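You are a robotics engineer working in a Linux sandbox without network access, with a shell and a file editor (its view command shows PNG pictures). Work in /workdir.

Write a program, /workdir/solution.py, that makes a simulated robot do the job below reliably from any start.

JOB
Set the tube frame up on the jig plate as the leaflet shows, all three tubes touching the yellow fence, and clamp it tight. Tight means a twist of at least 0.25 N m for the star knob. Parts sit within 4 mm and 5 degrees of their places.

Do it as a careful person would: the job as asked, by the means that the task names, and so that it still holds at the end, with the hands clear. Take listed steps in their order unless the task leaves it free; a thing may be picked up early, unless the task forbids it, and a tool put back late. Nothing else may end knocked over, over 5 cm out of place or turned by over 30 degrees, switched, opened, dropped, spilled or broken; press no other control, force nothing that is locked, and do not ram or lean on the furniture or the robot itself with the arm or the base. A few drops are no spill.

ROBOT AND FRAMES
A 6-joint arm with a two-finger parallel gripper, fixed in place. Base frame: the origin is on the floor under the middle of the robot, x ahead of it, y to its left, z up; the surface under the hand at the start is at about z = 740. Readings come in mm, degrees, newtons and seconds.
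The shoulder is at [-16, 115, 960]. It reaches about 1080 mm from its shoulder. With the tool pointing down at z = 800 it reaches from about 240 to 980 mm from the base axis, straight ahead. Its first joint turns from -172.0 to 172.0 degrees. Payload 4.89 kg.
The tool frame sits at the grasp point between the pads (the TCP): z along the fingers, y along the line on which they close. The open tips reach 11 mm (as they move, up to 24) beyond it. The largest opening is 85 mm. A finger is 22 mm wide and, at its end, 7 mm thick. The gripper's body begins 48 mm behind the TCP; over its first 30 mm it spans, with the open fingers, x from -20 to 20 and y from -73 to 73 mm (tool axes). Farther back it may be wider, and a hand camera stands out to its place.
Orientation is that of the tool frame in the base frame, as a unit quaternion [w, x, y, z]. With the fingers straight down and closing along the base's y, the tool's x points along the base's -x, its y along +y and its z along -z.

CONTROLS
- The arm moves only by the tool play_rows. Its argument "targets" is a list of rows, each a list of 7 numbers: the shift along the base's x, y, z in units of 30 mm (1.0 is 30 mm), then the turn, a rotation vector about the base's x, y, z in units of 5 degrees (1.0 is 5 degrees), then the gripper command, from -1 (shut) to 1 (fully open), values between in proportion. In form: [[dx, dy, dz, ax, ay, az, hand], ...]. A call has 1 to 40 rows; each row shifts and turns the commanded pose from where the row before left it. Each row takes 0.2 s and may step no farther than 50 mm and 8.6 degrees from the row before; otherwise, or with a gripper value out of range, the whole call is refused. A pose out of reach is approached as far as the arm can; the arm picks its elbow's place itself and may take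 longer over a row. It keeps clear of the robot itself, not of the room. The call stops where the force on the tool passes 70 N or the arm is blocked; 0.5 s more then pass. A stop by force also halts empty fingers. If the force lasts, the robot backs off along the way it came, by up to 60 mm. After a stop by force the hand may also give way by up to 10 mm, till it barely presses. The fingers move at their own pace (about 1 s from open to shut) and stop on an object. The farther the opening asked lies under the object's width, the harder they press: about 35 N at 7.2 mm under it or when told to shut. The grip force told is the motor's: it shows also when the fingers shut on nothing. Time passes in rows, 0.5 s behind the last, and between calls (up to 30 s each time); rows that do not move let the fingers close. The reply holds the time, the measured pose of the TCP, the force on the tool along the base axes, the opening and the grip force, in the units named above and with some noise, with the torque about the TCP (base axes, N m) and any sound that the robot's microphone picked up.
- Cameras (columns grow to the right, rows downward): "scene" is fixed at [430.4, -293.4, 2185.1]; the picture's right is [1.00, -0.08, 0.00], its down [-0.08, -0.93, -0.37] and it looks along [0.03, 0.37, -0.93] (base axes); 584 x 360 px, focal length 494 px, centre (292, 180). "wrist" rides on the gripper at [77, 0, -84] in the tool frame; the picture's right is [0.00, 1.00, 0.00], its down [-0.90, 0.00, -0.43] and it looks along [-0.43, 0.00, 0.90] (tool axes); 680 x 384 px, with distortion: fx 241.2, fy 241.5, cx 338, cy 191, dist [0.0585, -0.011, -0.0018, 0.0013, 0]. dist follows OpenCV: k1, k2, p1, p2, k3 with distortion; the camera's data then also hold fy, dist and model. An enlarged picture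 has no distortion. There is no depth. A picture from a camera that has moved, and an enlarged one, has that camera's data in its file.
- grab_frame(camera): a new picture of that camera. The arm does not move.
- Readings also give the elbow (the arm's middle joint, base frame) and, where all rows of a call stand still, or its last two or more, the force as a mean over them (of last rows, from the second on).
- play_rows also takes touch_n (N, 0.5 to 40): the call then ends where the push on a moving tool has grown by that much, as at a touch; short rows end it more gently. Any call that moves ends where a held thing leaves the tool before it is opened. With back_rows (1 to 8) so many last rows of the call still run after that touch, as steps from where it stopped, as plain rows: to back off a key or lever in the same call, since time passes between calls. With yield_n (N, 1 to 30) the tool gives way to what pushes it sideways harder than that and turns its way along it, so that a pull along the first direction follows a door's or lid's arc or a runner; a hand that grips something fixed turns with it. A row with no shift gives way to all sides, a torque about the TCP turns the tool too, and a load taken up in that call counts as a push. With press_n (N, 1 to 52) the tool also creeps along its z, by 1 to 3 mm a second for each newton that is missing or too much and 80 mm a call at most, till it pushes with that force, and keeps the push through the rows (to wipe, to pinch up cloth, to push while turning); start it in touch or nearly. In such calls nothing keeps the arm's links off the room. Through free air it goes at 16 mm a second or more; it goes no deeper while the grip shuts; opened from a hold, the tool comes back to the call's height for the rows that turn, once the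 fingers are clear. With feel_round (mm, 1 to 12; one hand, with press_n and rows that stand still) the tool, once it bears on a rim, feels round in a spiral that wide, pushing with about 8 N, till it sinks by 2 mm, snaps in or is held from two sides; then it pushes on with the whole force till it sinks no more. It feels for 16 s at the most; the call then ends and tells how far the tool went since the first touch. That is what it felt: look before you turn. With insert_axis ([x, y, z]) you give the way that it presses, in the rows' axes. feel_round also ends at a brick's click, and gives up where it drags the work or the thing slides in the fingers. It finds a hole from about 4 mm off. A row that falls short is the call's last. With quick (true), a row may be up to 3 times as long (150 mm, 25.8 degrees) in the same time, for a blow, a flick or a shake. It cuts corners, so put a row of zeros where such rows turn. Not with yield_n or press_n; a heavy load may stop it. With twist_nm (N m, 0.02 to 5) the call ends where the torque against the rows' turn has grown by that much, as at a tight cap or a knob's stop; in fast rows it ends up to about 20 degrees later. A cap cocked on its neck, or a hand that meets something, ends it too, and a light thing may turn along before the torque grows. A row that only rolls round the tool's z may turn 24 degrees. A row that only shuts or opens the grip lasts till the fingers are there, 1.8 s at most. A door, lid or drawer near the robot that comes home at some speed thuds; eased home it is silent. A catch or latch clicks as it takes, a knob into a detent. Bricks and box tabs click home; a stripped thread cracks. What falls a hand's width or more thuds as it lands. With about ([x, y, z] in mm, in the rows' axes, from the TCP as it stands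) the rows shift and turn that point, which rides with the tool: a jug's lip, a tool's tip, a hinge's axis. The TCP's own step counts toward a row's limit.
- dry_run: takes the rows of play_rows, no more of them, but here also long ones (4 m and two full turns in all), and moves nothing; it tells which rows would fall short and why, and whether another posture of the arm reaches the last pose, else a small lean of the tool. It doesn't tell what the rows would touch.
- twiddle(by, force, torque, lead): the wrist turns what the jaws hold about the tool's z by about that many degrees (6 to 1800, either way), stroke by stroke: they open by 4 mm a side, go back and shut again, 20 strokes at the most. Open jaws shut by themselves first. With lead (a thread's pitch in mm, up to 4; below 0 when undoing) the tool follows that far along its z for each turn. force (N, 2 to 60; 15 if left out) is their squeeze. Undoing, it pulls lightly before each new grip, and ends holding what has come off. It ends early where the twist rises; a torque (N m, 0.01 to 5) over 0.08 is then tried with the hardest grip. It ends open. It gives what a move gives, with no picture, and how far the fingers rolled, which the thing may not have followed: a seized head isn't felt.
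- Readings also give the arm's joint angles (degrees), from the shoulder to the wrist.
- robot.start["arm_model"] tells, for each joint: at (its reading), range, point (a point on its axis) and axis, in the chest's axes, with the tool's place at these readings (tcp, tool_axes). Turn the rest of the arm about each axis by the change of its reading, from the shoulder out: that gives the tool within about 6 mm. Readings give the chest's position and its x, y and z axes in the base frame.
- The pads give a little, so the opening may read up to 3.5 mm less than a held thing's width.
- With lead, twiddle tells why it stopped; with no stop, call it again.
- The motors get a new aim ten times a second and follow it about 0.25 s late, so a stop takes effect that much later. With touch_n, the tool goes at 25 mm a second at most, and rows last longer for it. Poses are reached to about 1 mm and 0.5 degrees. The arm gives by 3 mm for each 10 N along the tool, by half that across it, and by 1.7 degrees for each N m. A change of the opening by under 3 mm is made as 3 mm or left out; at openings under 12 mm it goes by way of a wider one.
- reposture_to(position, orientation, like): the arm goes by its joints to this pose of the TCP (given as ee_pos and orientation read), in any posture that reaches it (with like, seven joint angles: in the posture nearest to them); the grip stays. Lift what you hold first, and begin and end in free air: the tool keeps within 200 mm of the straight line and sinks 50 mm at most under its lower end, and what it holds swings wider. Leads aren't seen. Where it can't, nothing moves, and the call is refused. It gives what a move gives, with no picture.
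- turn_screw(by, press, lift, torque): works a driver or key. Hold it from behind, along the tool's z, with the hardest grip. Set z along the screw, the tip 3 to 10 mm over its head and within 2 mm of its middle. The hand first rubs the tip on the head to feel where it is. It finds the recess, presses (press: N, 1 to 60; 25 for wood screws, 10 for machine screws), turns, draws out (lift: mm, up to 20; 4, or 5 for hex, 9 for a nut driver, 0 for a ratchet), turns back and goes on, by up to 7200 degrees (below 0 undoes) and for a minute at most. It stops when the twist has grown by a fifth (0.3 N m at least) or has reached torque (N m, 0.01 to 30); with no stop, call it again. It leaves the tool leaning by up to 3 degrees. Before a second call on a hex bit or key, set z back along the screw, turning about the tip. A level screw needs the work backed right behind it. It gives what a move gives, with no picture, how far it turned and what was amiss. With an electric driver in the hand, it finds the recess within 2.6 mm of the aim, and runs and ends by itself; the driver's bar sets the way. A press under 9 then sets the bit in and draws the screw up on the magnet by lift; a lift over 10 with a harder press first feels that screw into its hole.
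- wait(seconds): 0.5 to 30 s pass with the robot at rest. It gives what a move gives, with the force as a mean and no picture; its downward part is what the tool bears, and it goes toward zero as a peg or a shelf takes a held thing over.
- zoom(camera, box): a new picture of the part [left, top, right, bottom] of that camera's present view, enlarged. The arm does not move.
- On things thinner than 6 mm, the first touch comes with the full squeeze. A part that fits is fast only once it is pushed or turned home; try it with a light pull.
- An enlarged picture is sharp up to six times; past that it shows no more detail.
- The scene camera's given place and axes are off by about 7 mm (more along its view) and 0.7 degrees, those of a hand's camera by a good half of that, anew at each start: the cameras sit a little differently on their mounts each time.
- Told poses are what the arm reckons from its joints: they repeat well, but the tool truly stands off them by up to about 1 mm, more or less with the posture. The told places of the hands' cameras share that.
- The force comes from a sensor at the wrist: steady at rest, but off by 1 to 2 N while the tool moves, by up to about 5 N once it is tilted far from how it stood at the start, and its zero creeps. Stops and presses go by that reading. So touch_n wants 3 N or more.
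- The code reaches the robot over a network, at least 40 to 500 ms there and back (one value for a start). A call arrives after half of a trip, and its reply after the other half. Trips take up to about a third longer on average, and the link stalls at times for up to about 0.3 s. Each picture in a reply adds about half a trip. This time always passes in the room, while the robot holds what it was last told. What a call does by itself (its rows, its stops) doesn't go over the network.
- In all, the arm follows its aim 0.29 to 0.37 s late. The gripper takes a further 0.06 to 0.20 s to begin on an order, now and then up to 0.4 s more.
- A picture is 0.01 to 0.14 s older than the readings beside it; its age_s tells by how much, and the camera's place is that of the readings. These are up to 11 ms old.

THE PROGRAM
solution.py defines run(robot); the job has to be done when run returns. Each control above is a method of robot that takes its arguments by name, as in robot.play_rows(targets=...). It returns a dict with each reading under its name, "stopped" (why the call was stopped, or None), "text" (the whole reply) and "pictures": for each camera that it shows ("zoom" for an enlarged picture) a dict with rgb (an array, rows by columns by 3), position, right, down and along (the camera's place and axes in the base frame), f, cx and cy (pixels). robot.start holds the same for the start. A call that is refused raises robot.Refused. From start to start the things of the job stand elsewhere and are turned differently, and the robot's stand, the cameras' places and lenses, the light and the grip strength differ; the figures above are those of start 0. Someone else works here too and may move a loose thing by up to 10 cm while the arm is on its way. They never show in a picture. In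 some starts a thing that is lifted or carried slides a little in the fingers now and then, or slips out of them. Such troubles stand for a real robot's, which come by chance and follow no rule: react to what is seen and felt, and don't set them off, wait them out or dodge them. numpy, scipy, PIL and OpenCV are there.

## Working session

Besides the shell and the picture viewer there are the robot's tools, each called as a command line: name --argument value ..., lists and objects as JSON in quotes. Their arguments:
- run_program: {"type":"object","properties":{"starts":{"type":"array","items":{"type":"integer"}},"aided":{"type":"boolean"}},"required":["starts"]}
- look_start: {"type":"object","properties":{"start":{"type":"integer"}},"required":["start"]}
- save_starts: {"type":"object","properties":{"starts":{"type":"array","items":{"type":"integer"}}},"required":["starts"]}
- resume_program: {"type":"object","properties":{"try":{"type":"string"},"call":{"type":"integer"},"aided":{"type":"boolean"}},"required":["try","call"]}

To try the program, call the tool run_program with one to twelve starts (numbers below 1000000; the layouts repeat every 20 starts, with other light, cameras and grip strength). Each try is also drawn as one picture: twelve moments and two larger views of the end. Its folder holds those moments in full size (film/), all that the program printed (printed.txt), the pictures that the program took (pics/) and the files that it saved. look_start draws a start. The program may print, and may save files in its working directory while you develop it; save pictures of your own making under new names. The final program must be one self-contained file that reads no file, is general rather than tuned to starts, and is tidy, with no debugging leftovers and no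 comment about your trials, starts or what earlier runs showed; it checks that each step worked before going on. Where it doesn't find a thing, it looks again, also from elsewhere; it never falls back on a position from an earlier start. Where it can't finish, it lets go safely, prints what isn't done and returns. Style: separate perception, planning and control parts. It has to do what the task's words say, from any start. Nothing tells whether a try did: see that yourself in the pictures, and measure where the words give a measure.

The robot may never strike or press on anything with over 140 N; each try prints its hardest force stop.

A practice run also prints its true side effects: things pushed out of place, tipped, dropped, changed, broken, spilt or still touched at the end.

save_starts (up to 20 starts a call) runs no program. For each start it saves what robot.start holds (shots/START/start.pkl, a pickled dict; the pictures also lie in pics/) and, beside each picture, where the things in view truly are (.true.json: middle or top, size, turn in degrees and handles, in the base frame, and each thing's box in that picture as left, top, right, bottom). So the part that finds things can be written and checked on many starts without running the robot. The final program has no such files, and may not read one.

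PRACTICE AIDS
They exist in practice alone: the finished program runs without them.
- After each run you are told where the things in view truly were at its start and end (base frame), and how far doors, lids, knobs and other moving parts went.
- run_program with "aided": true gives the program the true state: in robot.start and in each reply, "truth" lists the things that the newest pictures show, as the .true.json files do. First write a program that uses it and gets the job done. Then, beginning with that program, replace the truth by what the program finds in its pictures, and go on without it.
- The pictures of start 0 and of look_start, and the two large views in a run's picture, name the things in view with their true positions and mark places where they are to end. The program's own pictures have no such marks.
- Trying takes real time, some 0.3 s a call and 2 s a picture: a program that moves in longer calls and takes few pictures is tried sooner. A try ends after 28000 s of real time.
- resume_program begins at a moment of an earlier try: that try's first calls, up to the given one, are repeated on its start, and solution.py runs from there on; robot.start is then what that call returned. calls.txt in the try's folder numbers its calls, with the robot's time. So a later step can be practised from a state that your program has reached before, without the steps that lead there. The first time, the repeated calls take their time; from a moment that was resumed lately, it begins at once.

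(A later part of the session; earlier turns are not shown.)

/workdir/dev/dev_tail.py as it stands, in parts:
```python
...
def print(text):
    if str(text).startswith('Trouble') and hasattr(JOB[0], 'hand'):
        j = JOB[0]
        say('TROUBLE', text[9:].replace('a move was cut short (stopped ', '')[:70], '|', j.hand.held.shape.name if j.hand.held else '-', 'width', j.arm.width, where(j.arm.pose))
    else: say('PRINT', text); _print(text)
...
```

run_program --starts '[87,88,89,90,91,92,93,94,95,96,97,98]'

```text
start 87: the program ran to its end; ended at 1218 s after 465 calls; force stops 0; side effects: none; picture: runs/025_start87/film.png
truly, at the start (base frame, mm): stop pin middle [715.0, 488.0, 759.0], turned 31.0 degrees; stop pin middle [747.0, 354.0, 752.0], turned -134.0 degrees; stop pin middle [689.0, 294.0, 759.0], turned 68.0 degrees; stop pin middle [811.0, 405.0, 759.0], turned 71.0 degrees; long square tube middle [357.0, 644.0, 755.0], turned 50.0 degrees; long square tube middle [213.0, 723.0, 755.0], turned -78.0 degrees; short square tube middle [304.0, 853.0, 755.0], turned 38.0 degrees; clamp bar middle [738.0, 582.0, 747.0], turned 33.0 degrees; star knob middle [878.0, 247.0, 755.0], turned -115.0 degrees
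truly, at the end (base frame, mm): stop pin middle [637.0, 573.0, 769.0], turned 87.0 degrees; stop pin middle [424.0, 502.0, 769.0], turned -139.0 degrees; stop pin middle [495.0, 431.0, 769.0], turned 84.0 degrees; stop pin middle [566.0, 644.0, 769.0], turned 102.0 degrees; long square tube middle [470.0, 494.0, 779.0], turned -45.0 degrees; long square tube middle [574.0, 597.0, 779.0], turned 135.0 degrees; short square tube middle [463.0, 607.0, 779.0], turned 45.0 degrees; clamp bar middle [547.0, 520.0, 801.0], turned 135.0 degrees; star knob middle [548.0, 520.0, 823.0], turned -11.0 degrees
Trouble: the stop pin is not where it should be.
Trouble: a move was cut short (stopped in row 4: the held thing left the tool; the commanded pose is now the measured one).
Trouble: a move was cut short (stopped in row 27: the held thing left the tool; the commanded pose is now the measured one).
Trouble: a move was cut short (stopped in row 4: the held thing left the tool; the commanded pose is now the measured one).
Trouble: a move was cut short (stopped in row 4: the held thing left the tool; the commanded pose is now the measured one).
The frame is set up and clamped.

start 88: the program ran to its end; ended at 850 s after 296 calls; force stops 0; side effects: none; picture: runs/025_start88/film.png
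truly, at the start (base frame, mm): stop pin middle [684.0, 150.0, 759.0], turned 121.0 degrees; stop pin middle [591.0, 215.0, 759.0], turned 19.0 degrees; stop pin middle [406.0, 213.0, 759.0], turned -35.0 degrees; stop pin middle [699.0, 324.0, 753.0], turned 28.0 degrees; long square tube middle [448.0, 578.0, 755.0], turned 28.0 degrees; long square tube middle [322.0, 576.0, 755.0], turned 41.0 degrees; short square tube middle [303.0, 737.0, 755.0], turned 141.0 degrees; clamp bar middle [834.0, 154.0, 747.0], turned 56.0 degrees; star knob middle [710.0, 44.0, 755.0], turned -28.0 degrees
truly, at the end (base frame, mm): stop pin middle [389.0, 325.0, 769.0], turned 149.0 degrees; stop pin middle [601.0, 396.0, 769.0], turned 88.0 degrees; stop pin middle [459.0, 254.0, 769.0], turned -34.0 degrees; stop pin middle [530.0, 467.0, 769.0], turned -11.0 degrees; long square tube middle [538.0, 421.0, 779.0], turned -45.0 degrees; long square tube middle [435.0, 318.0, 779.0], turned -45.0 degrees; short square tube middle [427.0, 430.0, 779.0], turned 45.0 degrees; clamp bar middle [512.0, 344.0, 801.0], turned 135.0 degrees; star knob middle [513.0, 343.0, 823.0], turned -14.0 degrees
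The frame is set up and clamped.

start 89: the program ran to its end; ended at 763 s after 288 calls; force stops 0; side effects: none; picture: runs/025_start89/film.png
truly, at the start (base frame, mm): stop pin middle [553.0, 580.0, 759.0], turned -110.0 degrees; stop pin middle [409.0, 297.0, 759.0], turned 126.0 degrees; stop pin middle [466.0, 232.0, 759.0], turned -7.0 degrees; stop pin middle [511.0, 309.0, 759.0], turned -164.0 degrees; long square tube middle [401.0, 632.0, 755.0], turned 50.0 degrees; long square tube middle [224.0, 569.0, 755.0], turned 56.0 degrees; short square tube middle [246.0, 772.0, 755.0], turned 105.0 degrees; clamp bar middle [673.0, 184.0, 747.0], turned 164.0 degrees; star knob middle [808.0, 389.0, 755.0], turned -88.0 degrees
truly, at the end (base frame, mm): stop pin middle [496.0, 573.0, 769.0], turned -103.0 degrees; stop pin middle [424.0, 361.0, 769.0], turned 129.0 degrees; stop pin middle [353.0, 431.0, 769.0], turned 25.0 degrees; stop pin middle [566.0, 502.0, 769.0], turned -146.0 degrees; long square tube middle [503.0, 527.0, 779.0], turned -45.0 degrees; long square tube middle [400.0, 424.0, 779.0], turned -45.0 degrees; short square tube middle [392.0, 536.0, 779.0], turned 45.0 degrees; clamp bar middle [478.0, 449.0, 801.0], turned 135.0 degrees; star knob middle [477.0, 449.0, 823.0], turned -132.0 degrees
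The frame is set up and clamped.

start 90: the program ran to its end; ended at 1090 s after 367 calls; force stops 0; side effects: none; picture: runs/025_start90/film.png
truly, at the start (base frame, mm): stop pin middle [623.0, 335.0, 759.0], turned -171.0 degrees; stop pin middle [784.0, 329.0, 759.0], turned -55.0 degrees; stop pin middle [829.0, 101.0, 759.0], turned -25.0 degrees; stop pin middle [695.0, 507.0, 759.0], turned -6.0 degrees; long square tube middle [346.0, 535.0, 755.0], turned 45.0 degrees; long square tube middle [396.0, 664.0, 755.0], turned -133.0 degrees; short square tube middle [245.0, 791.0, 755.0], turned 9.0 degrees; clamp bar middle [748.0, 195.0, 747.0], turned 111.0 degrees; star knob middle [570.0, 192.0, 755.0], turned -72.0 degrees
truly, at the end (base frame, mm): stop pin middle [495.0, 360.0, 769.0], turned -102.0 degrees; stop pin middle [636.0, 503.0, 769.0], turned -43.0 degrees; stop pin middle [424.0, 431.0, 769.0], turned 10.0 degrees; stop pin middle [566.0, 573.0, 769.0], turned 35.0 degrees; long square tube middle [470.0, 424.0, 779.0], turned -45.0 degrees; long square tube middle [573.0, 527.0, 779.0], turned 135.0 degrees; short square tube middle [462.0, 536.0, 779.0], turned 45.0 degrees; clamp bar middle [548.0, 450.0, 801.0], turned 135.0 degrees; star knob middle [548.0, 449.0, 823.0], turned -70.0 degrees
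Trouble: the stop pin is not where it should be.
Trouble: a move was cut short (stopped in row 4: the held thing left the tool; the commanded pose is now the measured one).
The frame is set up and clamped.

start 91: the program ran to its end; ended at 788 s after 285 calls; force stops 0; side effects: none; picture: runs/025_start91/film.png
truly, at the start (base frame, mm): stop pin middle [568.0, 60.0, 759.0], turned -114.0 degrees; stop pin middle [495.0, 168.0, 759.0], turned 16.0 degrees; stop pin middle [543.0, 239.0, 759.0], turned 94.0 degrees; stop pin middle [769.0, 438.0, 759.0], turned -92.0 degrees; long square tube middle [276.0, 499.0, 755.0], turned 20.0 degrees; long square tube middle [222.0, 757.0, 755.0], turned 44.0 degrees; short square tube middle [241.0, 626.0, 755.0], turned 52.0 degrees; clamp bar middle [815.0, 233.0, 747.0], turned 67.0 degrees; star knob middle [651.0, 47.0, 755.0], turned -124.0 degrees
truly, at the end (base frame, mm): stop pin middle [353.0, 361.0, 769.0], turned -71.0 degrees; stop pin middle [424.0, 290.0, 769.0], turned 23.0 degrees; stop pin middle [566.0, 432.0, 769.0], turned 171.0 degrees; stop pin middle [495.0, 503.0, 769.0], turned -34.0 degrees; long square tube middle [400.0, 353.0, 779.0], turned -45.0 degrees; long square tube middle [503.0, 456.0, 779.0], turned -45.0 degrees; short square tube middle [392.0, 465.0, 779.0], turned 45.0 degrees; clamp bar middle [477.0, 378.0, 801.0], turned 135.0 degrees; star knob middle [477.0, 378.0, 823.0], turned -99.0 degrees; leaflet middle [608.0, 655.0, 873.0], turned -45.0 degrees
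The frame is set up and clamped.

start 92: the program ran to its end; ended at 960 s after 298 calls; force stops 0; side effects: none; picture: runs/025_start92/film.png
truly, at the start (base frame, mm): stop pin middle [653.0, 167.0, 759.0], turned -144.0 degrees; stop pin middle [630.0, 65.0, 752.0], turned 117.0 degrees; stop pin middle [770.0, 406.0, 759.0], turned 66.0 degrees; stop pin middle [791.0, 272.0, 759.0], turned -70.0 degrees; long square tube middle [507.0, 496.0, 755.0], turned 65.0 degrees; long square tube middle [401.0, 515.0, 755.0], turned 43.0 degrees; short square tube middle [435.0, 705.0, 755.0], turned 160.0 degrees; clamp bar middle [867.0, 300.0, 747.0], turned -156.0 degrees; star knob middle [921.0, 56.0, 755.0], turned 147.0 degrees
truly, at the end (base frame, mm): stop pin middle [565.0, 219.0, 769.0], turned -139.0 degrees; stop pin middle [495.0, 290.0, 769.0], turned 24.0 degrees; stop pin middle [707.0, 361.0, 769.0], turned 69.0 degrees; stop pin middle [637.0, 431.0, 769.0], turned 2.0 degrees; long square tube middle [644.0, 385.0, 779.0], turned -45.0 degrees; long square tube middle [541.0, 282.0, 779.0], turned -45.0 degrees; short square tube middle [532.0, 393.0, 779.0], turned -135.0 degrees; clamp bar middle [618.0, 307.0, 801.0], turned -45.0 degrees; star knob middle [619.0, 308.0, 823.0], turned 153.0 degrees
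The frame is set up and clamped.

start 93: the program ran to its end; ended at 863 s after 279 calls; force stops 0; side effects: none; picture: runs/025_start93/film.png
truly, at the start (base frame, mm): stop pin middle [668.0, 88.0, 759.0], turned 176.0 degrees; stop pin middle [441.0, 220.0, 759.0], turned 59.0 degrees; stop pin middle [799.0, 366.0, 759.0], turned 4.0 degrees; stop pin middle [674.0, 17.0, 759.0], turned -130.0 degrees; long square tube middle [650.0, 444.0, 755.0], turned -63.0 degrees; long square tube middle [258.0, 617.0, 755.0], turned -163.0 degrees; short square tube middle [337.0, 485.0, 755.0], turned 104.0 degrees; clamp bar middle [753.0, 107.0, 747.0], turned -150.0 degrees; star knob middle [511.0, 155.0, 755.0], turned -56.0 degrees
truly, at the end (base frame, mm): stop pin middle [459.0, 255.0, 769.0], turned -170.0 degrees; stop pin middle [388.0, 325.0, 769.0], turned 56.0 degrees; stop pin middle [601.0, 396.0, 769.0], turned 23.0 degrees; stop pin middle [530.0, 467.0, 769.0], turned -83.0 degrees; long square tube middle [538.0, 421.0, 779.0], turned -45.0 degrees; long square tube middle [435.0, 317.0, 779.0], turned 135.0 degrees; short square tube middle [427.0, 430.0, 779.0], turned 45.0 degrees; clamp bar middle [513.0, 343.0, 801.0], turned -45.0 degrees; star knob middle [513.0, 343.0, 823.0], turned -13.0 degrees
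The frame is set up and clamped.

start 94: the program ran to its end; ended at 773 s after 294 calls; force stops 0; side effects: none; picture: runs/025_start94/film.png
truly, at the start (base frame, mm): stop pin middle [982.0, 375.0, 759.0], turned 112.0 degrees; stop pin middle [819.0, 232.0, 759.0], turned 12.0 degrees; stop pin middle [801.0, 512.0, 759.0], turned 172.0 degrees; stop pin middle [546.0, 315.0, 759.0], turned -151.0 degrees; long square tube middle [504.0, 660.0, 755.0], turned -120.0 degrees; long square tube middle [399.0, 661.0, 755.0], turned 47.0 degrees; short square tube middle [395.0, 786.0, 755.0], turned -12.0 degrees; clamp bar middle [853.0, 125.0, 747.0], turned -34.0 degrees; star knob middle [702.0, 338.0, 755.0], turned 76.0 degrees
truly, at the end (base frame, mm): stop pin middle [495.0, 431.0, 769.0], turned 124.0 degrees; stop pin middle [636.0, 573.0, 769.0], turned 25.0 degrees; stop pin middle [708.0, 502.0, 769.0], turned 170.0 degrees; stop pin middle [566.0, 360.0, 769.0], turned -159.0 degrees; long square tube middle [644.0, 527.0, 779.0], turned 135.0 degrees; long square tube middle [541.0, 424.0, 779.0], turned -45.0 degrees; short square tube middle [533.0, 536.0, 779.0], turned 45.0 degrees; clamp bar middle [619.0, 450.0, 801.0], turned -45.0 degrees; star knob middle [619.0, 449.0, 823.0], turned 110.0 degrees
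Trouble: the stop pin is not where it should be.
The frame is set up and clamped.

start 95: the program ran to its end; ended at 865 s after 291 calls; force stops 0; side effects: none; picture: runs/025_start95/film.png
truly, at the start (base frame, mm): stop pin middle [490.0, 197.0, 759.0], turned -77.0 degrees; stop pin middle [671.0, 171.0, 759.0], turned 156.0 degrees; stop pin middle [430.0, 267.0, 759.0], turned 171.0 degrees; stop pin middle [729.0, 204.0, 759.0], turned 84.0 degrees; long square tube middle [314.0, 820.0, 755.0], turned 74.0 degrees; long square tube middle [347.0, 560.0, 755.0], turned 43.0 degrees; short square tube middle [223.0, 662.0, 755.0], turned -138.0 degrees; clamp bar middle [900.0, 351.0, 747.0], turned 126.0 degrees; star knob middle [785.0, 91.0, 755.0], turned -33.0 degrees
truly, at the end (base frame, mm): stop pin middle [389.0, 396.0, 769.0], turned -52.0 degrees; stop pin middle [530.0, 538.0, 769.0], turned -156.0 degrees; stop pin middle [460.0, 325.0, 769.0], turned 178.0 degrees; stop pin middle [601.0, 467.0, 769.0], turned 103.0 degrees; long square tube middle [538.0, 491.0, 779.0], turned -45.0 degrees; long square tube middle [435.0, 388.0, 779.0], turned -45.0 degrees; short square tube middle [427.0, 501.0, 779.0], turned -135.0 degrees; clamp bar middle [513.0, 414.0, 801.0], turned 135.0 degrees; star knob middle [513.0, 414.0, 823.0], turned -10.0 degrees; leaflet middle [625.0, 686.0, 873.0], turned -51.0 degrees
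The frame is set up and clamped.

start 96: the program ran to its end; ended at 848 s after 277 calls; force stops 0; side effects: none; picture: runs/025_start96/film.png
truly, at the start (base frame, mm): stop pin middle [1002.0, 188.0, 759.0], turned 23.0 degrees; stop pin middle [856.0, 421.0, 759.0], turned -146.0 degrees; stop pin middle [711.0, 295.0, 759.0], turned 55.0 degrees; stop pin middle [803.0, 488.0, 759.0], turned -168.0 degrees; long square tube middle [506.0, 580.0, 755.0], turned 51.0 degrees; long square tube middle [434.0, 634.0, 755.0], turned 64.0 degrees; short square tube middle [277.0, 664.0, 755.0], turned 122.0 degrees; clamp bar middle [856.0, 169.0, 747.0], turned -52.0 degrees; star knob middle [589.0, 236.0, 755.0], turned -134.0 degrees
truly, at the end (base frame, mm): stop pin middle [530.0, 396.0, 769.0], turned 59.0 degrees; stop pin middle [672.0, 538.0, 769.0], turned -137.0 degrees; stop pin middle [601.0, 325.0, 769.0], turned 53.0 degrees; stop pin middle [743.0, 467.0, 769.0], turned -166.0 degrees; long square tube middle [679.0, 491.0, 779.0], turned -45.0 degrees; long square tube middle [576.0, 388.0, 779.0], turned -45.0 degrees; short square tube middle [567.0, 499.0, 779.0], turned 45.0 degrees; clamp bar middle [654.0, 414.0, 801.0], turned -45.0 degrees; star knob middle [654.0, 414.0, 823.0], turned -133.0 degrees
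The frame is set up and clamped.

start 97: the program ran to its end; ended at 892 s after 349 calls; force stops 0; side effects: none; picture: runs/025_start97/film.png
truly, at the start (base frame, mm): stop pin middle [590.0, 42.0, 759.0], turned 38.0 degrees; stop pin middle [819.0, 326.0, 759.0], turned -6.0 degrees; stop pin middle [744.0, 387.0, 759.0], turned -87.0 degrees; stop pin middle [584.0, 472.0, 759.0], turned 1.0 degrees; long square tube middle [419.0, 559.0, 755.0], turned -122.0 degrees; long square tube middle [313.0, 588.0, 755.0], turned 37.0 degrees; short square tube middle [363.0, 742.0, 755.0], turned -150.0 degrees; clamp bar middle [695.0, 110.0, 747.0], turned 143.0 degrees; star knob middle [856.0, 146.0, 755.0], turned 111.0 degrees
truly, at the end (base frame, mm): stop pin middle [459.0, 254.0, 769.0], turned 67.0 degrees; stop pin middle [389.0, 325.0, 769.0], turned 16.0 degrees; stop pin middle [601.0, 396.0, 769.0], turned -83.0 degrees; stop pin middle [531.0, 467.0, 769.0], turned -17.0 degrees; long square tube middle [538.0, 421.0, 779.0], turned 135.0 degrees; long square tube middle [435.0, 318.0, 779.0], turned -45.0 degrees; short square tube middle [427.0, 430.0, 779.0], turned -135.0 degrees; clamp bar middle [513.0, 344.0, 801.0], turned 135.0 degrees; star knob middle [513.0, 343.0, 823.0], turned 107.0 degrees
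Trouble: the stop pin is not where it should be.
Trouble: a move was cut short (stopped in row 11: the held thing left the tool; the commanded pose is now the measured one).
The frame is set up and clamped.

start 98: the program ran to its end; ended at 881 s after 306 calls; force stops 0; side effects: none; picture: runs/025_start98/film.png
truly, at the start (base frame, mm): stop pin middle [573.0, 59.0, 759.0], turned -137.0 degrees; stop pin middle [694.0, 4.0, 759.0], turned -116.0 degrees; stop pin middle [619.0, -28.0, 759.0], turned 32.0 degrees; stop pin middle [485.0, 104.0, 759.0], turned 34.0 degrees; long square tube middle [347.0, 366.0, 755.0], turned 39.0 degrees; long square tube middle [283.0, 413.0, 755.0], turned 56.0 degrees; short square tube middle [198.0, 530.0, 755.0], turned -33.0 degrees; clamp bar middle [860.0, 41.0, 747.0], turned -162.0 degrees; star knob middle [790.0, -66.0, 755.0], turned 6.0 degrees
truly, at the end (base frame, mm): stop pin middle [495.0, 148.0, 769.0], turned -101.0 degrees; stop pin middle [637.0, 290.0, 769.0], turned -94.0 degrees; stop pin middle [424.0, 219.0, 769.0], turned 77.0 degrees; stop pin middle [566.0, 361.0, 769.0], turned 31.0 degrees; long square tube middle [470.0, 211.0, 779.0], turned -45.0 degrees; long square tube middle [573.0, 315.0, 779.0], turned -45.0 degrees; short square tube middle [463.0, 324.0, 779.0], turned -135.0 degrees; clamp bar middle [549.0, 237.0, 801.0], turned -45.0 degrees; star knob middle [548.0, 237.0, 823.0], turned -27.0 degrees; leaflet middle [756.0, 455.0, 873.0], turned -61.0 degrees
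Trouble: the long tube is not where it should be.
The frame is set up and clamped.
```

View /workdir/runs/025_start87/film.png

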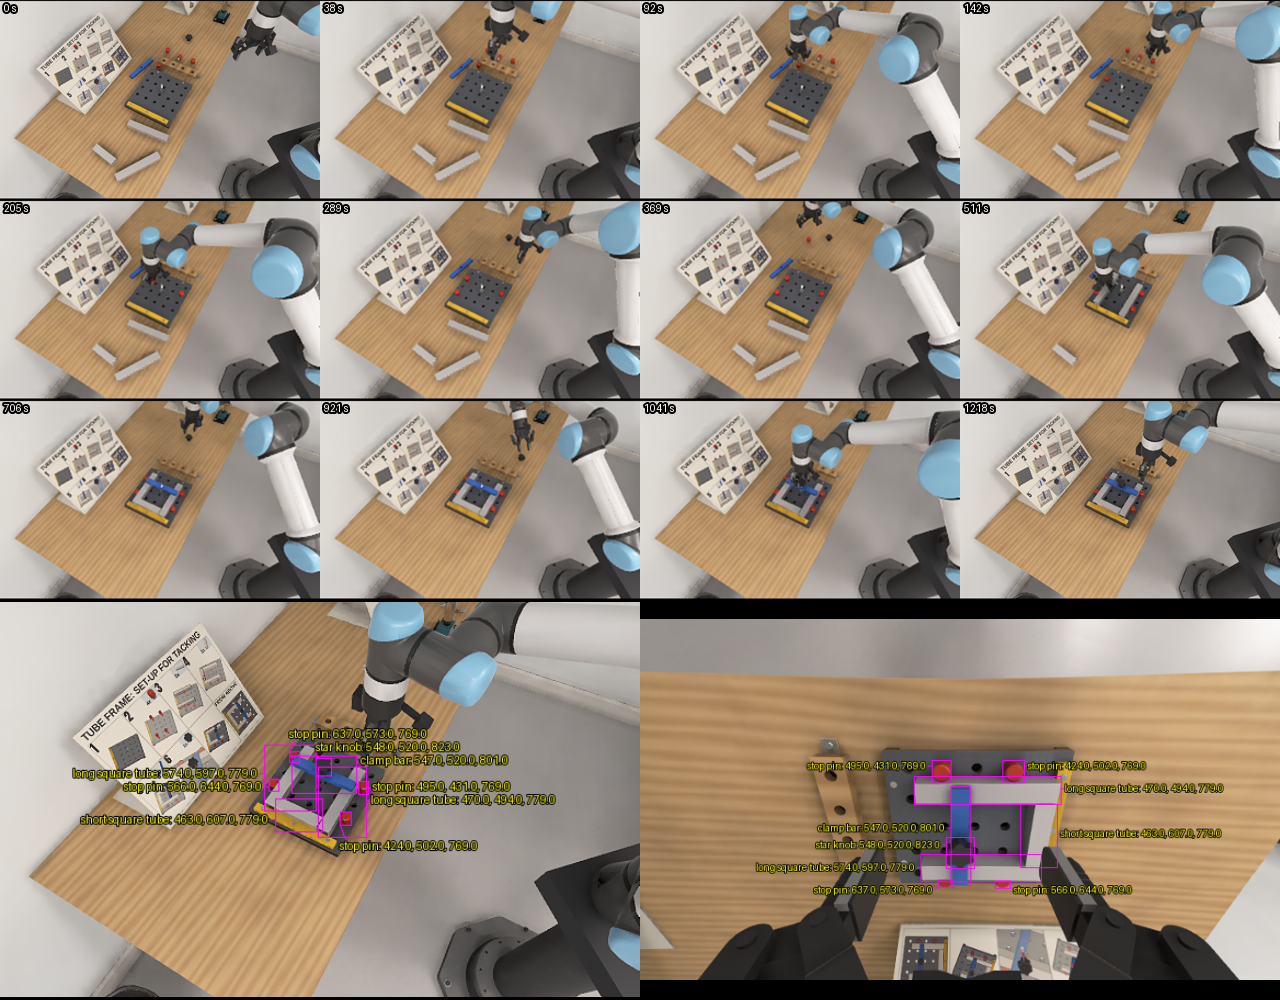

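```bash
cd /workdir/runs; ls 025_start87 | head; ls 025_start87/film | head -30; for d in 025_start*; do echo "$d: $(grep -c twiddle $d/calls.txt) twiddles"; done; grep twiddle 025_start87/calls.txt | cut -c1-300; tail -12 025_start87/calls.txt | cut -c1-200
```

```text
calls.txt
film
film.png
pics
printed.txt
solution.py
00_0s.png
01_38s.png
02_92s.png
03_142s.png
04_205s.png
05_289s.png
06_369s.png
07_511s.png
08_706s.png
09_921s.png
10_1041s.png
11_1218s.png
025_start87: 3 twiddles
025_start88: 3 twiddles
025_start89: 3 twiddles
025_start90: 3 twiddles
025_start91: 4 twiddles
025_start92: 3 twiddles
025_start93: 3 twiddles
025_start94: 3 twiddles
025_start95: 3 twiddles
025_start96: 3 twiddles
025_start97: 3 twiddles
025_start98: 3 twiddles
447 1040.7 s twiddle
456 1127.7 s twiddle
458 1203.1 s twiddle
454 1056.2 s play_rows
455 1059.7 s play_rows
456 1127.7 s twiddle
457 1128.9 s play_rows
458 1203.1 s twiddle
459 1204.2 s play_rows
460 1205.8 s play_rows
461 1209.4 s play_rows
462 1209.5 s zoom
463 1213.8 s play_rows
464 1213.8 s zoom
465 1217.5 s play_rows
```

```bash
cd /workdir/runs; python3 - <<'E'
import glob
from PIL import Image, ImageDraw
ims=[]
for s in range(87,99):
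    f=sorted(glob.glob(f'025_start{s}/pics/*.png'))[-1]
    im=Image.open(f).convert('RGB'); w,h=im.size
    im=im.crop((int(w*.22),int(h*.08),int(w*.78),int(h*.92))).resize((400,338),Image.LANCZOS)
    ImageDraw.Draw(im).text((4,4),str(s),fill=(255,255,0)); ims.append(im)
S=Image.new('RGB',(1600,338*3))
for i,im in enumerate(ims): S.paste(im,(i%4*400,i//4*338))
S.save('/workdir/v.png')
E
```

```text
(no output)
```

View /workdir/v.png

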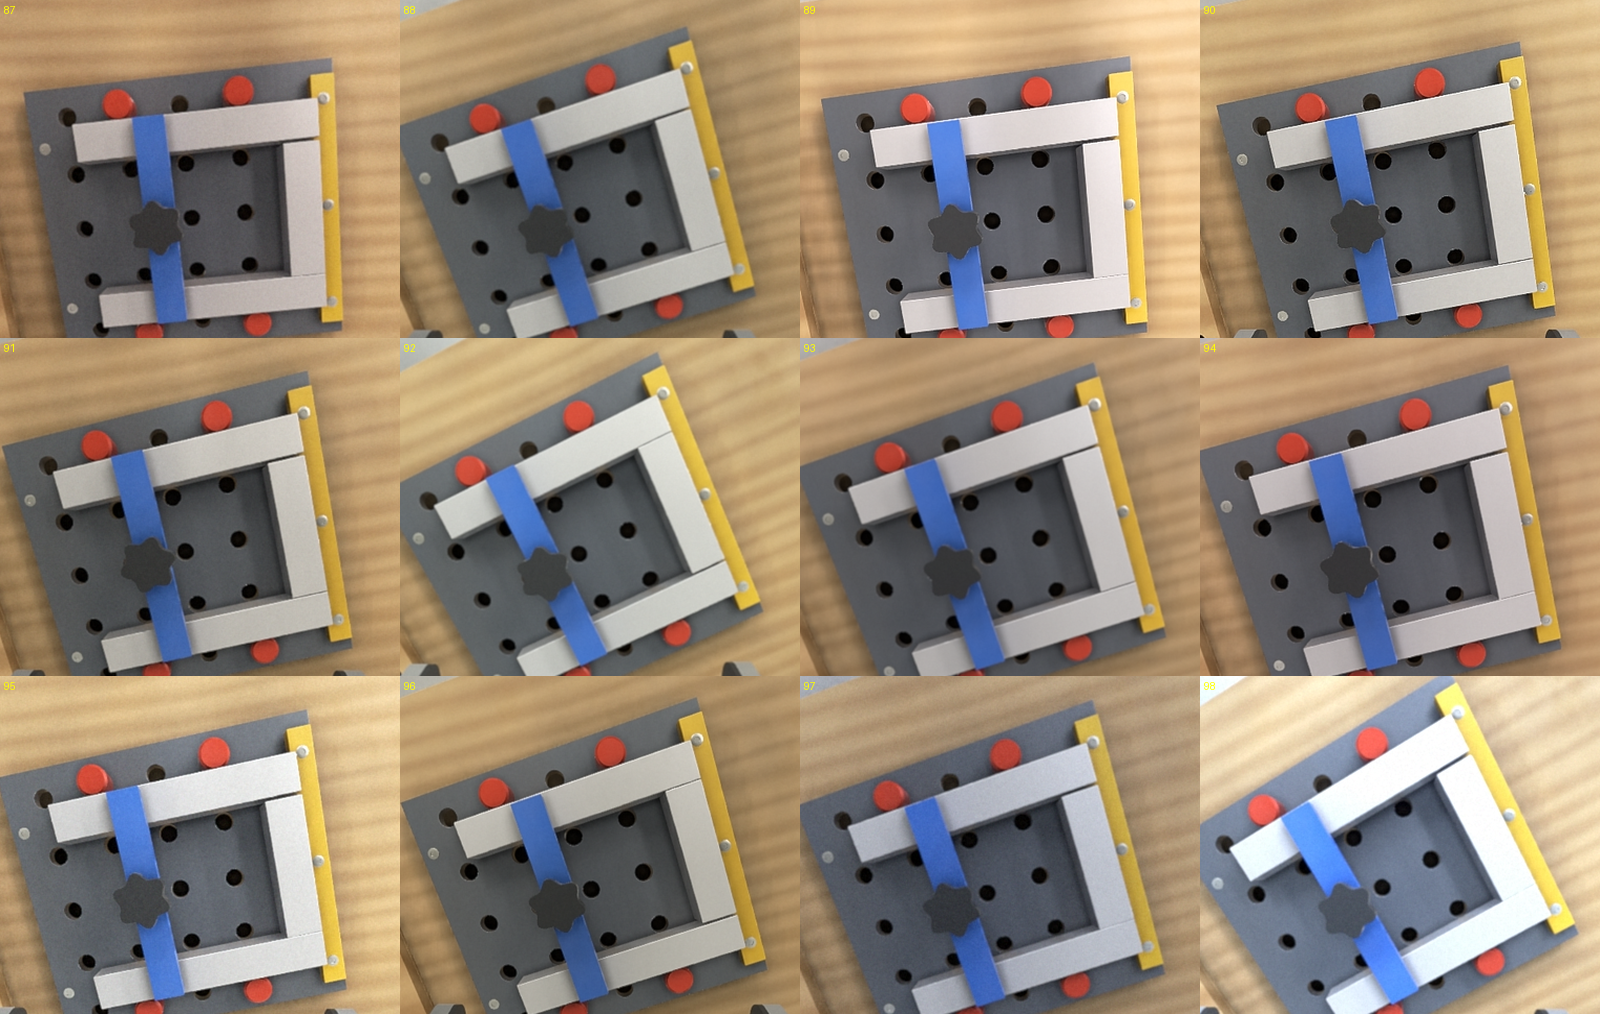

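run_program --starts '[99,100,101,102,103,104,105,106,107,108,109,110]'

```text
start 99: the program ran to its end; ended at 785 s after 278 calls; force stops 0; side effects: none; picture: runs/026_start99/film.png
truly, at the start (base frame, mm): stop pin middle [680.0, 265.0, 759.0], turned 27.0 degrees; stop pin middle [493.0, 141.0, 759.0], turned -67.0 degrees; stop pin middle [907.0, 119.0, 759.0], turned 115.0 degrees; stop pin middle [612.0, 62.0, 759.0], turned 110.0 degrees; long square tube middle [461.0, 548.0, 755.0], turned 38.0 degrees; long square tube middle [310.0, 494.0, 755.0], turned 47.0 degrees; short square tube middle [181.0, 487.0, 755.0], turned 23.0 degrees; clamp bar middle [764.0, 121.0, 747.0], turned 140.0 degrees; star knob middle [703.0, -38.0, 755.0], turned 146.0 degrees; leaflet middle [773.0, 459.0, 873.0], turned -54.0 degrees
truly, at the end (base frame, mm): stop pin middle [636.0, 361.0, 769.0], turned 31.0 degrees; stop pin middle [495.0, 219.0, 769.0], turned -75.0 degrees; stop pin middle [566.0, 432.0, 769.0], turned 153.0 degrees; stop pin middle [424.0, 290.0, 769.0], turned 58.0 degrees; long square tube middle [573.0, 385.0, 779.0], turned -45.0 degrees; long square tube middle [470.0, 282.0, 779.0], turned -45.0 degrees; short square tube middle [462.0, 394.0, 779.0], turned 45.0 degrees; clamp bar middle [547.0, 308.0, 801.0], turned 135.0 degrees; star knob middle [548.0, 308.0, 823.0], turned 149.0 degrees; leaflet middle [773.0, 459.0, 873.0], turned -54.0 degrees
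The frame is set up and clamped.

start 100: the program ran to its end; ended at 812 s after 280 calls; force stops 0; side effects: none; picture: runs/026_start100/film.png
truly, at the start (base frame, mm): stop pin middle [685.0, 338.0, 759.0], turned 86.0 degrees; stop pin middle [890.0, 190.0, 759.0], turned -139.0 degrees; stop pin middle [531.0, 5.0, 759.0], turned 137.0 degrees; stop pin middle [727.0, 53.0, 759.0], turned -31.0 degrees; long square tube middle [278.0, 616.0, 755.0], turned 35.0 degrees; long square tube middle [356.0, 430.0, 755.0], turned 33.0 degrees; short square tube middle [504.0, 452.0, 755.0], turned 48.0 degrees; clamp bar middle [805.0, -52.0, 747.0], turned 118.0 degrees; star knob middle [630.0, -73.0, 755.0], turned -168.0 degrees; leaflet middle [785.0, 515.0, 873.0], turned -44.0 degrees
truly, at the end (base frame, mm): stop pin middle [636.0, 290.0, 769.0], turned 78.0 degrees; stop pin middle [566.0, 361.0, 769.0], turned -104.0 degrees; stop pin middle [495.0, 148.0, 769.0], turned 149.0 degrees; stop pin middle [424.0, 219.0, 769.0], turned -3.0 degrees; long square tube middle [573.0, 315.0, 779.0], turned -45.0 degrees; long square tube middle [470.0, 212.0, 779.0], turned -45.0 degrees; short square tube middle [462.0, 323.0, 779.0], turned 45.0 degrees; clamp bar middle [548.0, 237.0, 801.0], turned 135.0 degrees; star knob middle [548.0, 237.0, 823.0], turned -146.0 degrees
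The frame is set up and clamped.

start 101: the program ran to its end; ended at 1165 s after 451 calls; force stops 0; side effects: none; picture: runs/026_start101/film.png
truly, at the start (base frame, mm): stop pin middle [669.0, 223.0, 765.0], turned -60.0 degrees; stop pin middle [854.0, 109.0, 759.0], turned -13.0 degrees; stop pin middle [837.0, 339.0, 759.0], turned -119.0 degrees; stop pin middle [787.0, 113.0, 759.0], turned 22.0 degrees; long square tube middle [452.0, 619.0, 755.0], turned -134.0 degrees; long square tube middle [421.0, 690.0, 755.0], turned 52.0 degrees; short square tube middle [256.0, 707.0, 755.0], turned -140.0 degrees; clamp bar middle [756.0, 400.0, 747.0], turned 137.0 degrees; star knob middle [719.0, 166.0, 755.0], turned -8.0 degrees
truly, at the end (base frame, mm): stop pin middle [636.0, 573.0, 769.0], turned -73.0 degrees; stop pin middle [495.0, 431.0, 769.0], turned 11.0 degrees; stop pin middle [707.0, 502.0, 769.0], turned -46.0 degrees; stop pin middle [566.0, 360.0, 769.0], turned 56.0 degrees; long square tube middle [541.0, 424.0, 779.0], turned 136.0 degrees; long square tube middle [644.0, 527.0, 779.0], turned -45.0 degrees; short square tube middle [532.0, 535.0, 779.0], turned -135.0 degrees; clamp bar middle [618.0, 449.0, 801.0], turned 135.0 degrees; star knob middle [619.0, 449.0, 823.0], turned -10.0 degrees
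Trouble: the short tube is not where it should be.
Trouble: a move was cut short (stopped in row 7: the held thing left the tool; the commanded pose is now the measured one).
Trouble: a move was cut short (stopped in row 8: the held thing left the tool; the commanded pose is now the measured one).
The frame is set up and clamped.

start 102: the program ran to its end; ended at 759 s after 280 calls; force stops 0; side effects: none; picture: runs/026_start102/film.png
truly, at the start (base frame, mm): stop pin middle [546.0, 34.0, 759.0], turned 150.0 degrees; stop pin middle [364.0, 210.0, 759.0], turned 179.0 degrees; stop pin middle [918.0, -52.0, 759.0], turned 96.0 degrees; stop pin middle [773.0, -14.0, 759.0], turned -114.0 degrees; long square tube middle [304.0, 348.0, 755.0], turned 53.0 degrees; long square tube middle [360.0, 515.0, 755.0], turned -47.0 degrees; short square tube middle [223.0, 437.0, 755.0], turned 52.0 degrees; clamp bar middle [895.0, 159.0, 747.0], turned 69.0 degrees; star knob middle [756.0, 69.0, 755.0], turned -59.0 degrees
truly, at the end (base frame, mm): stop pin middle [495.0, 148.0, 769.0], turned 166.0 degrees; stop pin middle [424.0, 219.0, 769.0], turned 147.0 degrees; stop pin middle [566.0, 361.0, 769.0], turned 133.0 degrees; stop pin middle [636.0, 290.0, 769.0], turned -81.0 degrees; long square tube middle [470.0, 211.0, 779.0], turned -45.0 degrees; long square tube middle [573.0, 314.0, 779.0], turned 135.0 degrees; short square tube middle [462.0, 324.0, 779.0], turned 45.0 degrees; clamp bar middle [549.0, 237.0, 801.0], turned 135.0 degrees; star knob middle [548.0, 237.0, 823.0], turned -87.0 degrees
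The frame is set up and clamped.

start 103: the program ran to its end; ended at 892 s after 294 calls; force stops 0; side effects: none; picture: runs/026_start103/film.png
truly, at the start (base frame, mm): stop pin middle [293.0, 322.0, 759.0], turned 38.0 degrees; stop pin middle [634.0, 427.0, 759.0], turned -96.0 degrees; stop pin middle [673.0, 54.0, 759.0], turned 53.0 degrees; stop pin middle [527.0, 565.0, 759.0], turned -87.0 degrees; long square tube middle [107.0, 614.0, 755.0], turned -148.0 degrees; long square tube middle [308.0, 600.0, 755.0], turned -124.0 degrees; short square tube middle [263.0, 776.0, 755.0], turned 118.0 degrees; clamp bar middle [622.0, 125.0, 747.0], turned 121.0 degrees; star knob middle [381.0, 271.0, 755.0], turned -43.0 degrees
truly, at the end (base frame, mm): stop pin middle [318.0, 396.0, 769.0], turned 48.0 degrees; stop pin middle [530.0, 467.0, 769.0], turned -93.0 degrees; stop pin middle [388.0, 325.0, 769.0], turned 84.0 degrees; stop pin middle [460.0, 538.0, 769.0], turned -79.0 degrees; long square tube middle [364.0, 388.0, 779.0], turned 135.0 degrees; long square tube middle [467.0, 491.0, 779.0], turned 135.0 degrees; short square tube middle [356.0, 500.0, 779.0], turned 45.0 degrees; clamp bar middle [442.0, 414.0, 801.0], turned 135.0 degrees; star knob middle [442.0, 414.0, 823.0], turned -71.0 degrees
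The frame is set up and clamped.

start 104: the program ran to its end; ended at 952 s after 297 calls; force stops 0; side effects: none; picture: runs/026_start104/film.png
truly, at the start (base frame, mm): stop pin middle [457.0, 257.0, 759.0], turned -179.0 degrees; stop pin middle [946.0, 184.0, 759.0], turned -42.0 degrees; stop pin middle [744.0, 422.0, 759.0], turned 162.0 degrees; stop pin middle [936.0, 23.0, 759.0], turned -32.0 degrees; long square tube middle [424.0, 622.0, 755.0], turned 47.0 degrees; long square tube middle [465.0, 570.0, 755.0], turned -128.0 degrees; short square tube middle [312.0, 667.0, 755.0], turned -86.0 degrees; clamp bar middle [821.0, 139.0, 747.0], turned -35.0 degrees; star knob middle [910.0, 305.0, 755.0], turned 20.0 degrees
truly, at the end (base frame, mm): stop pin middle [495.0, 290.0, 769.0], turned 166.0 degrees; stop pin middle [565.0, 219.0, 769.0], turned -26.0 degrees; stop pin middle [707.0, 361.0, 769.0], turned 157.0 degrees; stop pin middle [636.0, 432.0, 769.0], turned 0.0 degrees; long square tube middle [541.0, 282.0, 779.0], turned -45.0 degrees; long square tube middle [644.0, 385.0, 779.0], turned 135.0 degrees; short square tube middle [532.0, 394.0, 779.0], turned -135.0 degrees; clamp bar middle [619.0, 308.0, 801.0], turned -45.0 degrees; star knob middle [619.0, 308.0, 823.0], turned -25.0 degrees
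Trouble: a move was cut short (stopped in row 15: the held thing left the tool; the commanded pose is now the measured one).
The frame is set up and clamped.

start 105: the program ran to its end; ended at 848 s after 295 calls; force stops 0; side effects: none; picture: runs/026_start105/film.png
truly, at the start (base frame, mm): stop pin middle [784.0, 177.0, 752.0], turned -134.0 degrees; stop pin middle [632.0, 200.0, 759.0], turned 76.0 degrees; stop pin middle [880.0, 425.0, 759.0], turned 143.0 degrees; stop pin middle [904.0, 71.0, 759.0], turned 81.0 degrees; long square tube middle [549.0, 613.0, 755.0], turned -137.0 degrees; long square tube middle [378.0, 602.0, 755.0], turned 59.0 degrees; short square tube middle [493.0, 753.0, 755.0], turned -28.0 degrees; clamp bar middle [878.0, 284.0, 747.0], turned -51.0 degrees; star knob middle [818.0, 100.0, 755.0], turned -134.0 degrees
truly, at the end (base frame, mm): stop pin middle [672.0, 538.0, 769.0], turned 14.0 degrees; stop pin middle [601.0, 325.0, 769.0], turned 83.0 degrees; stop pin middle [743.0, 467.0, 769.0], turned 149.0 degrees; stop pin middle [530.0, 396.0, 769.0], turned 114.0 degrees; long square tube middle [680.0, 491.0, 779.0], turned 135.0 degrees; long square tube middle [576.0, 388.0, 779.0], turned -45.0 degrees; short square tube middle [569.0, 501.0, 779.0], turned 45.0 degrees; clamp bar middle [654.0, 415.0, 801.0], turned -45.0 degrees; star knob middle [654.0, 414.0, 823.0], turned -134.0 degrees
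The frame is set up and clamped.

start 106: the program ran to its end; ended at 1083 s after 389 calls; force stops 0; side effects: none; picture: runs/026_start106/film.png
truly, at the start (base frame, mm): stop pin middle [718.0, 131.0, 759.0], turned -69.0 degrees; stop pin middle [764.0, 512.0, 759.0], turned 70.0 degrees; stop pin middle [846.0, 384.0, 759.0], turned 180.0 degrees; stop pin middle [910.0, 409.0, 759.0], turned -108.0 degrees; long square tube middle [608.0, 598.0, 755.0], turned -170.0 degrees; long square tube middle [408.0, 677.0, 755.0], turned -43.0 degrees; short square tube middle [310.0, 543.0, 755.0], turned 112.0 degrees; clamp bar middle [859.0, 145.0, 747.0], turned -141.0 degrees; star knob middle [922.0, 295.0, 755.0], turned 149.0 degrees
truly, at the end (base frame, mm): stop pin middle [495.0, 360.0, 769.0], turned -71.0 degrees; stop pin middle [707.0, 431.0, 769.0], turned 68.0 degrees; stop pin middle [637.0, 502.0, 769.0], turned -169.0 degrees; stop pin middle [565.0, 290.0, 769.0], turned -104.0 degrees; long square tube middle [644.0, 456.0, 779.0], turned 135.0 degrees; long square tube middle [541.0, 353.0, 779.0], turned 135.0 degrees; short square tube middle [533.0, 465.0, 779.0], turned 45.0 degrees; clamp bar middle [619.0, 378.0, 801.0], turned -45.0 degrees; star knob middle [619.0, 378.0, 823.0], turned 109.0 degrees
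Trouble: the stop pin is not where it should be.
Trouble: a move was cut short (stopped in row 4: the held thing left the tool; the commanded pose is now the measured one).
Trouble: a move was cut short (stopped in row 13: the held thing left the tool; the commanded pose is now the measured one).
The frame is set up and clamped.

start 107: the program ran to its end; ended at 896 s after 301 calls; force stops 0; side effects: none; picture: runs/026_start107/film.png
truly, at the start (base frame, mm): stop pin middle [715.0, 488.0, 759.0], turned 31.0 degrees; stop pin middle [747.0, 354.0, 752.0], turned -134.0 degrees; stop pin middle [689.0, 294.0, 759.0], turned 68.0 degrees; stop pin middle [811.0, 405.0, 759.0], turned 71.0 degrees; long square tube middle [357.0, 644.0, 755.0], turned 50.0 degrees; long square tube middle [213.0, 723.0, 755.0], turned -78.0 degrees; short square tube middle [304.0, 853.0, 755.0], turned 38.0 degrees; clamp bar middle [738.0, 582.0, 747.0], turned 33.0 degrees; star knob middle [878.0, 247.0, 755.0], turned -115.0 degrees
truly, at the end (base frame, mm): stop pin middle [637.0, 573.0, 769.0], turned 86.0 degrees; stop pin middle [424.0, 501.0, 769.0], turned -55.0 degrees; stop pin middle [495.0, 431.0, 769.0], turned 77.0 degrees; stop pin middle [566.0, 644.0, 769.0], turned 94.0 degrees; long square tube middle [470.0, 494.0, 779.0], turned -45.0 degrees; long square tube middle [573.0, 597.0, 779.0], turned 135.0 degrees; short square tube middle [462.0, 607.0, 779.0], turned 45.0 degrees; clamp bar middle [548.0, 519.0, 801.0], turned 135.0 degrees; star knob middle [548.0, 520.0, 823.0], turned -132.0 degrees
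The frame is set up and clamped.

start 108: the program ran to its end; ended at 855 s after 302 calls; force stops 0; side effects: none; picture: runs/026_start108/film.png
truly, at the start (base frame, mm): stop pin middle [684.0, 150.0, 759.0], turned 121.0 degrees; stop pin middle [591.0, 215.0, 759.0], turned 19.0 degrees; stop pin middle [406.0, 213.0, 759.0], turned -35.0 degrees; stop pin middle [699.0, 324.0, 753.0], turned 28.0 degrees; long square tube middle [448.0, 579.0, 755.0], turned 28.0 degrees; long square tube middle [322.0, 576.0, 755.0], turned 41.0 degrees; short square tube middle [303.0, 737.0, 755.0], turned 141.0 degrees; clamp bar middle [834.0, 154.0, 747.0], turned 56.0 degrees; star knob middle [710.0, 44.0, 755.0], turned -28.0 degrees
truly, at the end (base frame, mm): stop pin middle [388.0, 325.0, 769.0], turned 156.0 degrees; stop pin middle [601.0, 396.0, 769.0], turned 94.0 degrees; stop pin middle [459.0, 254.0, 769.0], turned -26.0 degrees; stop pin middle [530.0, 467.0, 769.0], turned -9.0 degrees; long square tube middle [538.0, 421.0, 779.0], turned -45.0 degrees; long square tube middle [435.0, 318.0, 779.0], turned -45.0 degrees; short square tube middle [427.0, 430.0, 779.0], turned 45.0 degrees; clamp bar middle [513.0, 344.0, 801.0], turned 135.0 degrees; star knob middle [513.0, 343.0, 823.0], turned -37.0 degrees
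The frame is set up and clamped.

start 109: the program ran to its end; ended at 743 s after 291 calls; force stops 0; side effects: none; picture: runs/026_start109/film.png
truly, at the start (base frame, mm): stop pin middle [553.0, 580.0, 759.0], turned -110.0 degrees; stop pin middle [409.0, 297.0, 759.0], turned 126.0 degrees; stop pin middle [466.0, 232.0, 759.0], turned -7.0 degrees; stop pin middle [511.0, 309.0, 759.0], turned -164.0 degrees; long square tube middle [401.0, 632.0, 755.0], turned 50.0 degrees; long square tube middle [224.0, 569.0, 755.0], turned 56.0 degrees; short square tube middle [246.0, 772.0, 755.0], turned 105.0 degrees; clamp bar middle [673.0, 184.0, 747.0], turned 164.0 degrees; star knob middle [808.0, 389.0, 755.0], turned -88.0 degrees
truly, at the end (base frame, mm): stop pin middle [495.0, 573.0, 769.0], turned -103.0 degrees; stop pin middle [424.0, 361.0, 769.0], turned 127.0 degrees; stop pin middle [353.0, 431.0, 769.0], turned 24.0 degrees; stop pin middle [566.0, 502.0, 769.0], turned -149.0 degrees; long square tube middle [503.0, 527.0, 779.0], turned -45.0 degrees; long square tube middle [400.0, 424.0, 779.0], turned -45.0 degrees; short square tube middle [391.0, 536.0, 779.0], turned 45.0 degrees; clamp bar middle [477.0, 450.0, 801.0], turned 135.0 degrees; star knob middle [477.0, 449.0, 823.0], turned -132.0 degrees
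The frame is set up and clamped.

start 110: the program ran to its end; ended at 773 s after 282 calls; force stops 0; side effects: none; picture: runs/026_start110/film.png
truly, at the start (base frame, mm): stop pin middle [623.0, 334.0, 759.0], turned -171.0 degrees; stop pin middle [785.0, 329.0, 759.0], turned -55.0 degrees; stop pin middle [829.0, 101.0, 759.0], turned -25.0 degrees; stop pin middle [695.0, 507.0, 759.0], turned -6.0 degrees; long square tube middle [346.0, 535.0, 755.0], turned 45.0 degrees; long square tube middle [396.0, 664.0, 755.0], turned -133.0 degrees; short square tube middle [245.0, 791.0, 755.0], turned 9.0 degrees; clamp bar middle [748.0, 195.0, 747.0], turned 111.0 degrees; star knob middle [570.0, 192.0, 755.0], turned -72.0 degrees
truly, at the end (base frame, mm): stop pin middle [495.0, 361.0, 769.0], turned -110.0 degrees; stop pin middle [566.0, 573.0, 769.0], turned -12.0 degrees; stop pin middle [424.0, 431.0, 769.0], turned 4.0 degrees; stop pin middle [637.0, 502.0, 769.0], turned -13.0 degrees; long square tube middle [470.0, 424.0, 779.0], turned -45.0 degrees; long square tube middle [574.0, 527.0, 779.0], turned 135.0 degrees; short square tube middle [462.0, 536.0, 779.0], turned 45.0 degrees; clamp bar middle [549.0, 449.0, 801.0], turned 135.0 degrees; star knob middle [548.0, 449.0, 823.0], turned -71.0 degrees
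The frame is set up and clamped.
```

```bash
cd /workdir/runs; python3 - <<'E'
import numpy as np, glob
# start: 4 pins (x y), 2 long tubes, short tube, bar (x y turn), knob (x y)
D='''87 637 573 424 502 495 431 566 644 470 494 -45 574 597 135 463 607 45 547 520 135 548 520
88 389 325 601 396 459 254 530 467 538 421 -45 435 318 -45 427 430 45 512 344 135 513 343
89 496 573 424 361 353 431 566 502 503 527 -45 400 424 -45 392 536 45 478 449 135 477 449
90 495 360 636 503 424 431 566 573 470 424 -45 573 527 135 462 536 45 548 450 135 548 449
91 353 361 424 290 566 432 495 503 400 353 -45 503 456 -45 392 465 45 477 378 135 477 378
92 565 219 495 290 707 361 637 431 644 385 -45 541 282 -45 532 393 -135 618 307 -45 619 308
93 459 255 388 325 601 396 530 467 538 421 -45 435 317 135 427 430 45 513 343 -45 513 343
94 495 431 636 573 708 502 566 360 644 527 135 541 424 -45 533 536 45 619 450 -45 619 449
95 389 396 530 538 460 325 601 467 538 491 -45 435 388 -45 427 501 -135 513 414 135 513 414
96 530 396 672 538 601 325 743 467 679 491 -45 576 388 -45 567 499 45 654 414 -45 654 414
97 459 254 389 325 601 396 531 467 538 421 135 435 318 -45 427 430 -135 513 344 135 513 343
98 495 148 637 290 424 219 566 361 470 211 -45 573 315 -45 463 324 -135 549 237 -45 548 237
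99 636 361 495 219 566 432 424 290 573 385 -45 470 282 -45 462 394 45 547 308 135 548 308
100 636 290 566 361 495 148 424 219 573 315 -45 470 212 -45 462 323 45 548 237 135 548 237
101 636 573 495 431 707 502 566 360 541 424 136 644 527 -45 532 535 -135 618 449 135 619 449
102 495 148 424 219 566 361 636 290 470 211 -45 573 314 135 462 324 45 549 237 135 548 237
103 318 396 530 467 388 325 460 538 364 388 135 467 491 135 356 500 45 442 414 135 442 414
104 495 290 565 219 707 361 636 432 541 282 -45 644 385 135 532 394 -135 619 308 -45 619 308
105 672 538 601 325 743 467 530 396 680 491 135 576 388 -45 569 501 45 654 415 -45 654 414
106 495 360 707 431 637 502 565 290 644 456 135 541 353 135 533 465 45 619 378 -45 619 378
107 637 573 424 501 495 431 566 644 470 494 -45 573 597 135 462 607 45 548 519 135 548 520
108 388 325 601 396 459 254 530 467 538 421 -45 435 318 -45 427 430 45 513 344 135 513 343
109 495 573 424 361 353 431 566 502 503 527 -45 400 424 -45 391 536 45 477 450 135 477 449
110 495 361 566 573 424 431 637 502 470 424 -45 574 527 135 462 536 45 549 449 135 548 449'''
c=np.sqrt(.5); R=np.array([[c,c],[-c,c]])
W=[]
for l in D.split('\n'):
    v=np.array(l.split(),float); pins=v[1:9].reshape(4,2); o=pins.mean(0)+25*R[:,0]
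    loc=lambda p:(p-o)@R
    P=loc(pins); b=v[9:21].reshape(4,3); B=loc(b[:,:2]); K=loc(v[21:])
    pe=max(min(np.hypot(*(p-(x,y))) for x in(-75,25) for y in(-100,100)) for p in P)
    te=max(np.hypot(B[0,0]+37,abs(B[0,1])-72.5),np.hypot(B[1,0]+37,abs(B[1,1])-72.5),np.hypot(B[2,0]+122,B[2,1]))
    gap=[B[0,0]+37,B[1,0]+37,B[2,0]+122]
    W.append([pe,te,np.hypot(*B[3]),np.hypot(*K),max(gap),min(gap),np.abs((b[:,2]+45+45)%90-45).max()])
print('worst of 24: pin, tube, bar, knob (mm), largest fence gap, smallest, angle'); W=np.array(W); print(W.max(0)[:5].round(1), W[:,5].min().round(1), W[:,6].max())
from PIL import Image, ImageDraw
S=Image.new('RGB',(1600,338*3))
for i,s in enumerate(range(99,111)):
    im=Image.open(sorted(glob.glob(f'026_start{s}/pics/*.png'))[-1]).convert('RGB'); w,h=im.size
    im=im.crop((int(w*.22),int(h*.12),int(w*.78),int(h*.96))).resize((400,338),Image.LANCZOS)
    ImageDraw.Draw(im).text((4,4),str(s),fill=(255,255,0)); S.paste(im,(i%4*400,i//4*338))
S.save('/workdir/v.png')
E
echo slips; grep -c "left the tool" 02[56]_start*/printed.txt | grep -v ':0'; echo moved; grep -c "not where" 02[56]_start*/printed.txt | grep -v ':0'; cat 02[56]_start*/printed.txt | sed 's/row [0-9]*/row N/; s/the \(stop pin\|long tube\|short tube\) is/X is/' | sort | uniq -c; md5sum /workdir/solution.py 026_start110/solution.py
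```

```text
worst of 24: pin, tube, bar, knob (mm), largest fence gap, smallest, angle
[1.  1.4 1.4 0.8 0.9] -0.8 1.0
slips
025_start87/printed.txt:4
025_start90/printed.txt:1
025_start97/printed.txt:1
026_start101/printed.txt:2
026_start104/printed.txt:1
026_start106/printed.txt:2
moved
025_start87/printed.txt:1
025_start90/printed.txt:1
025_start94/printed.txt:1
025_start97/printed.txt:1
025_start98/printed.txt:1
026_start101/printed.txt:1
026_start106/printed.txt:1
     24 The frame is set up and clamped.
      7 Trouble: X is not where it should be.
     11 Trouble: a move was cut short (stopped in row N: the held thing left the tool; the commanded pose is now the measured one).
f99792200298348c3a84b68dbe536e67  /workdir/solution.py
f99792200298348c3a84b68dbe536e67  026_start110/solution.py
```

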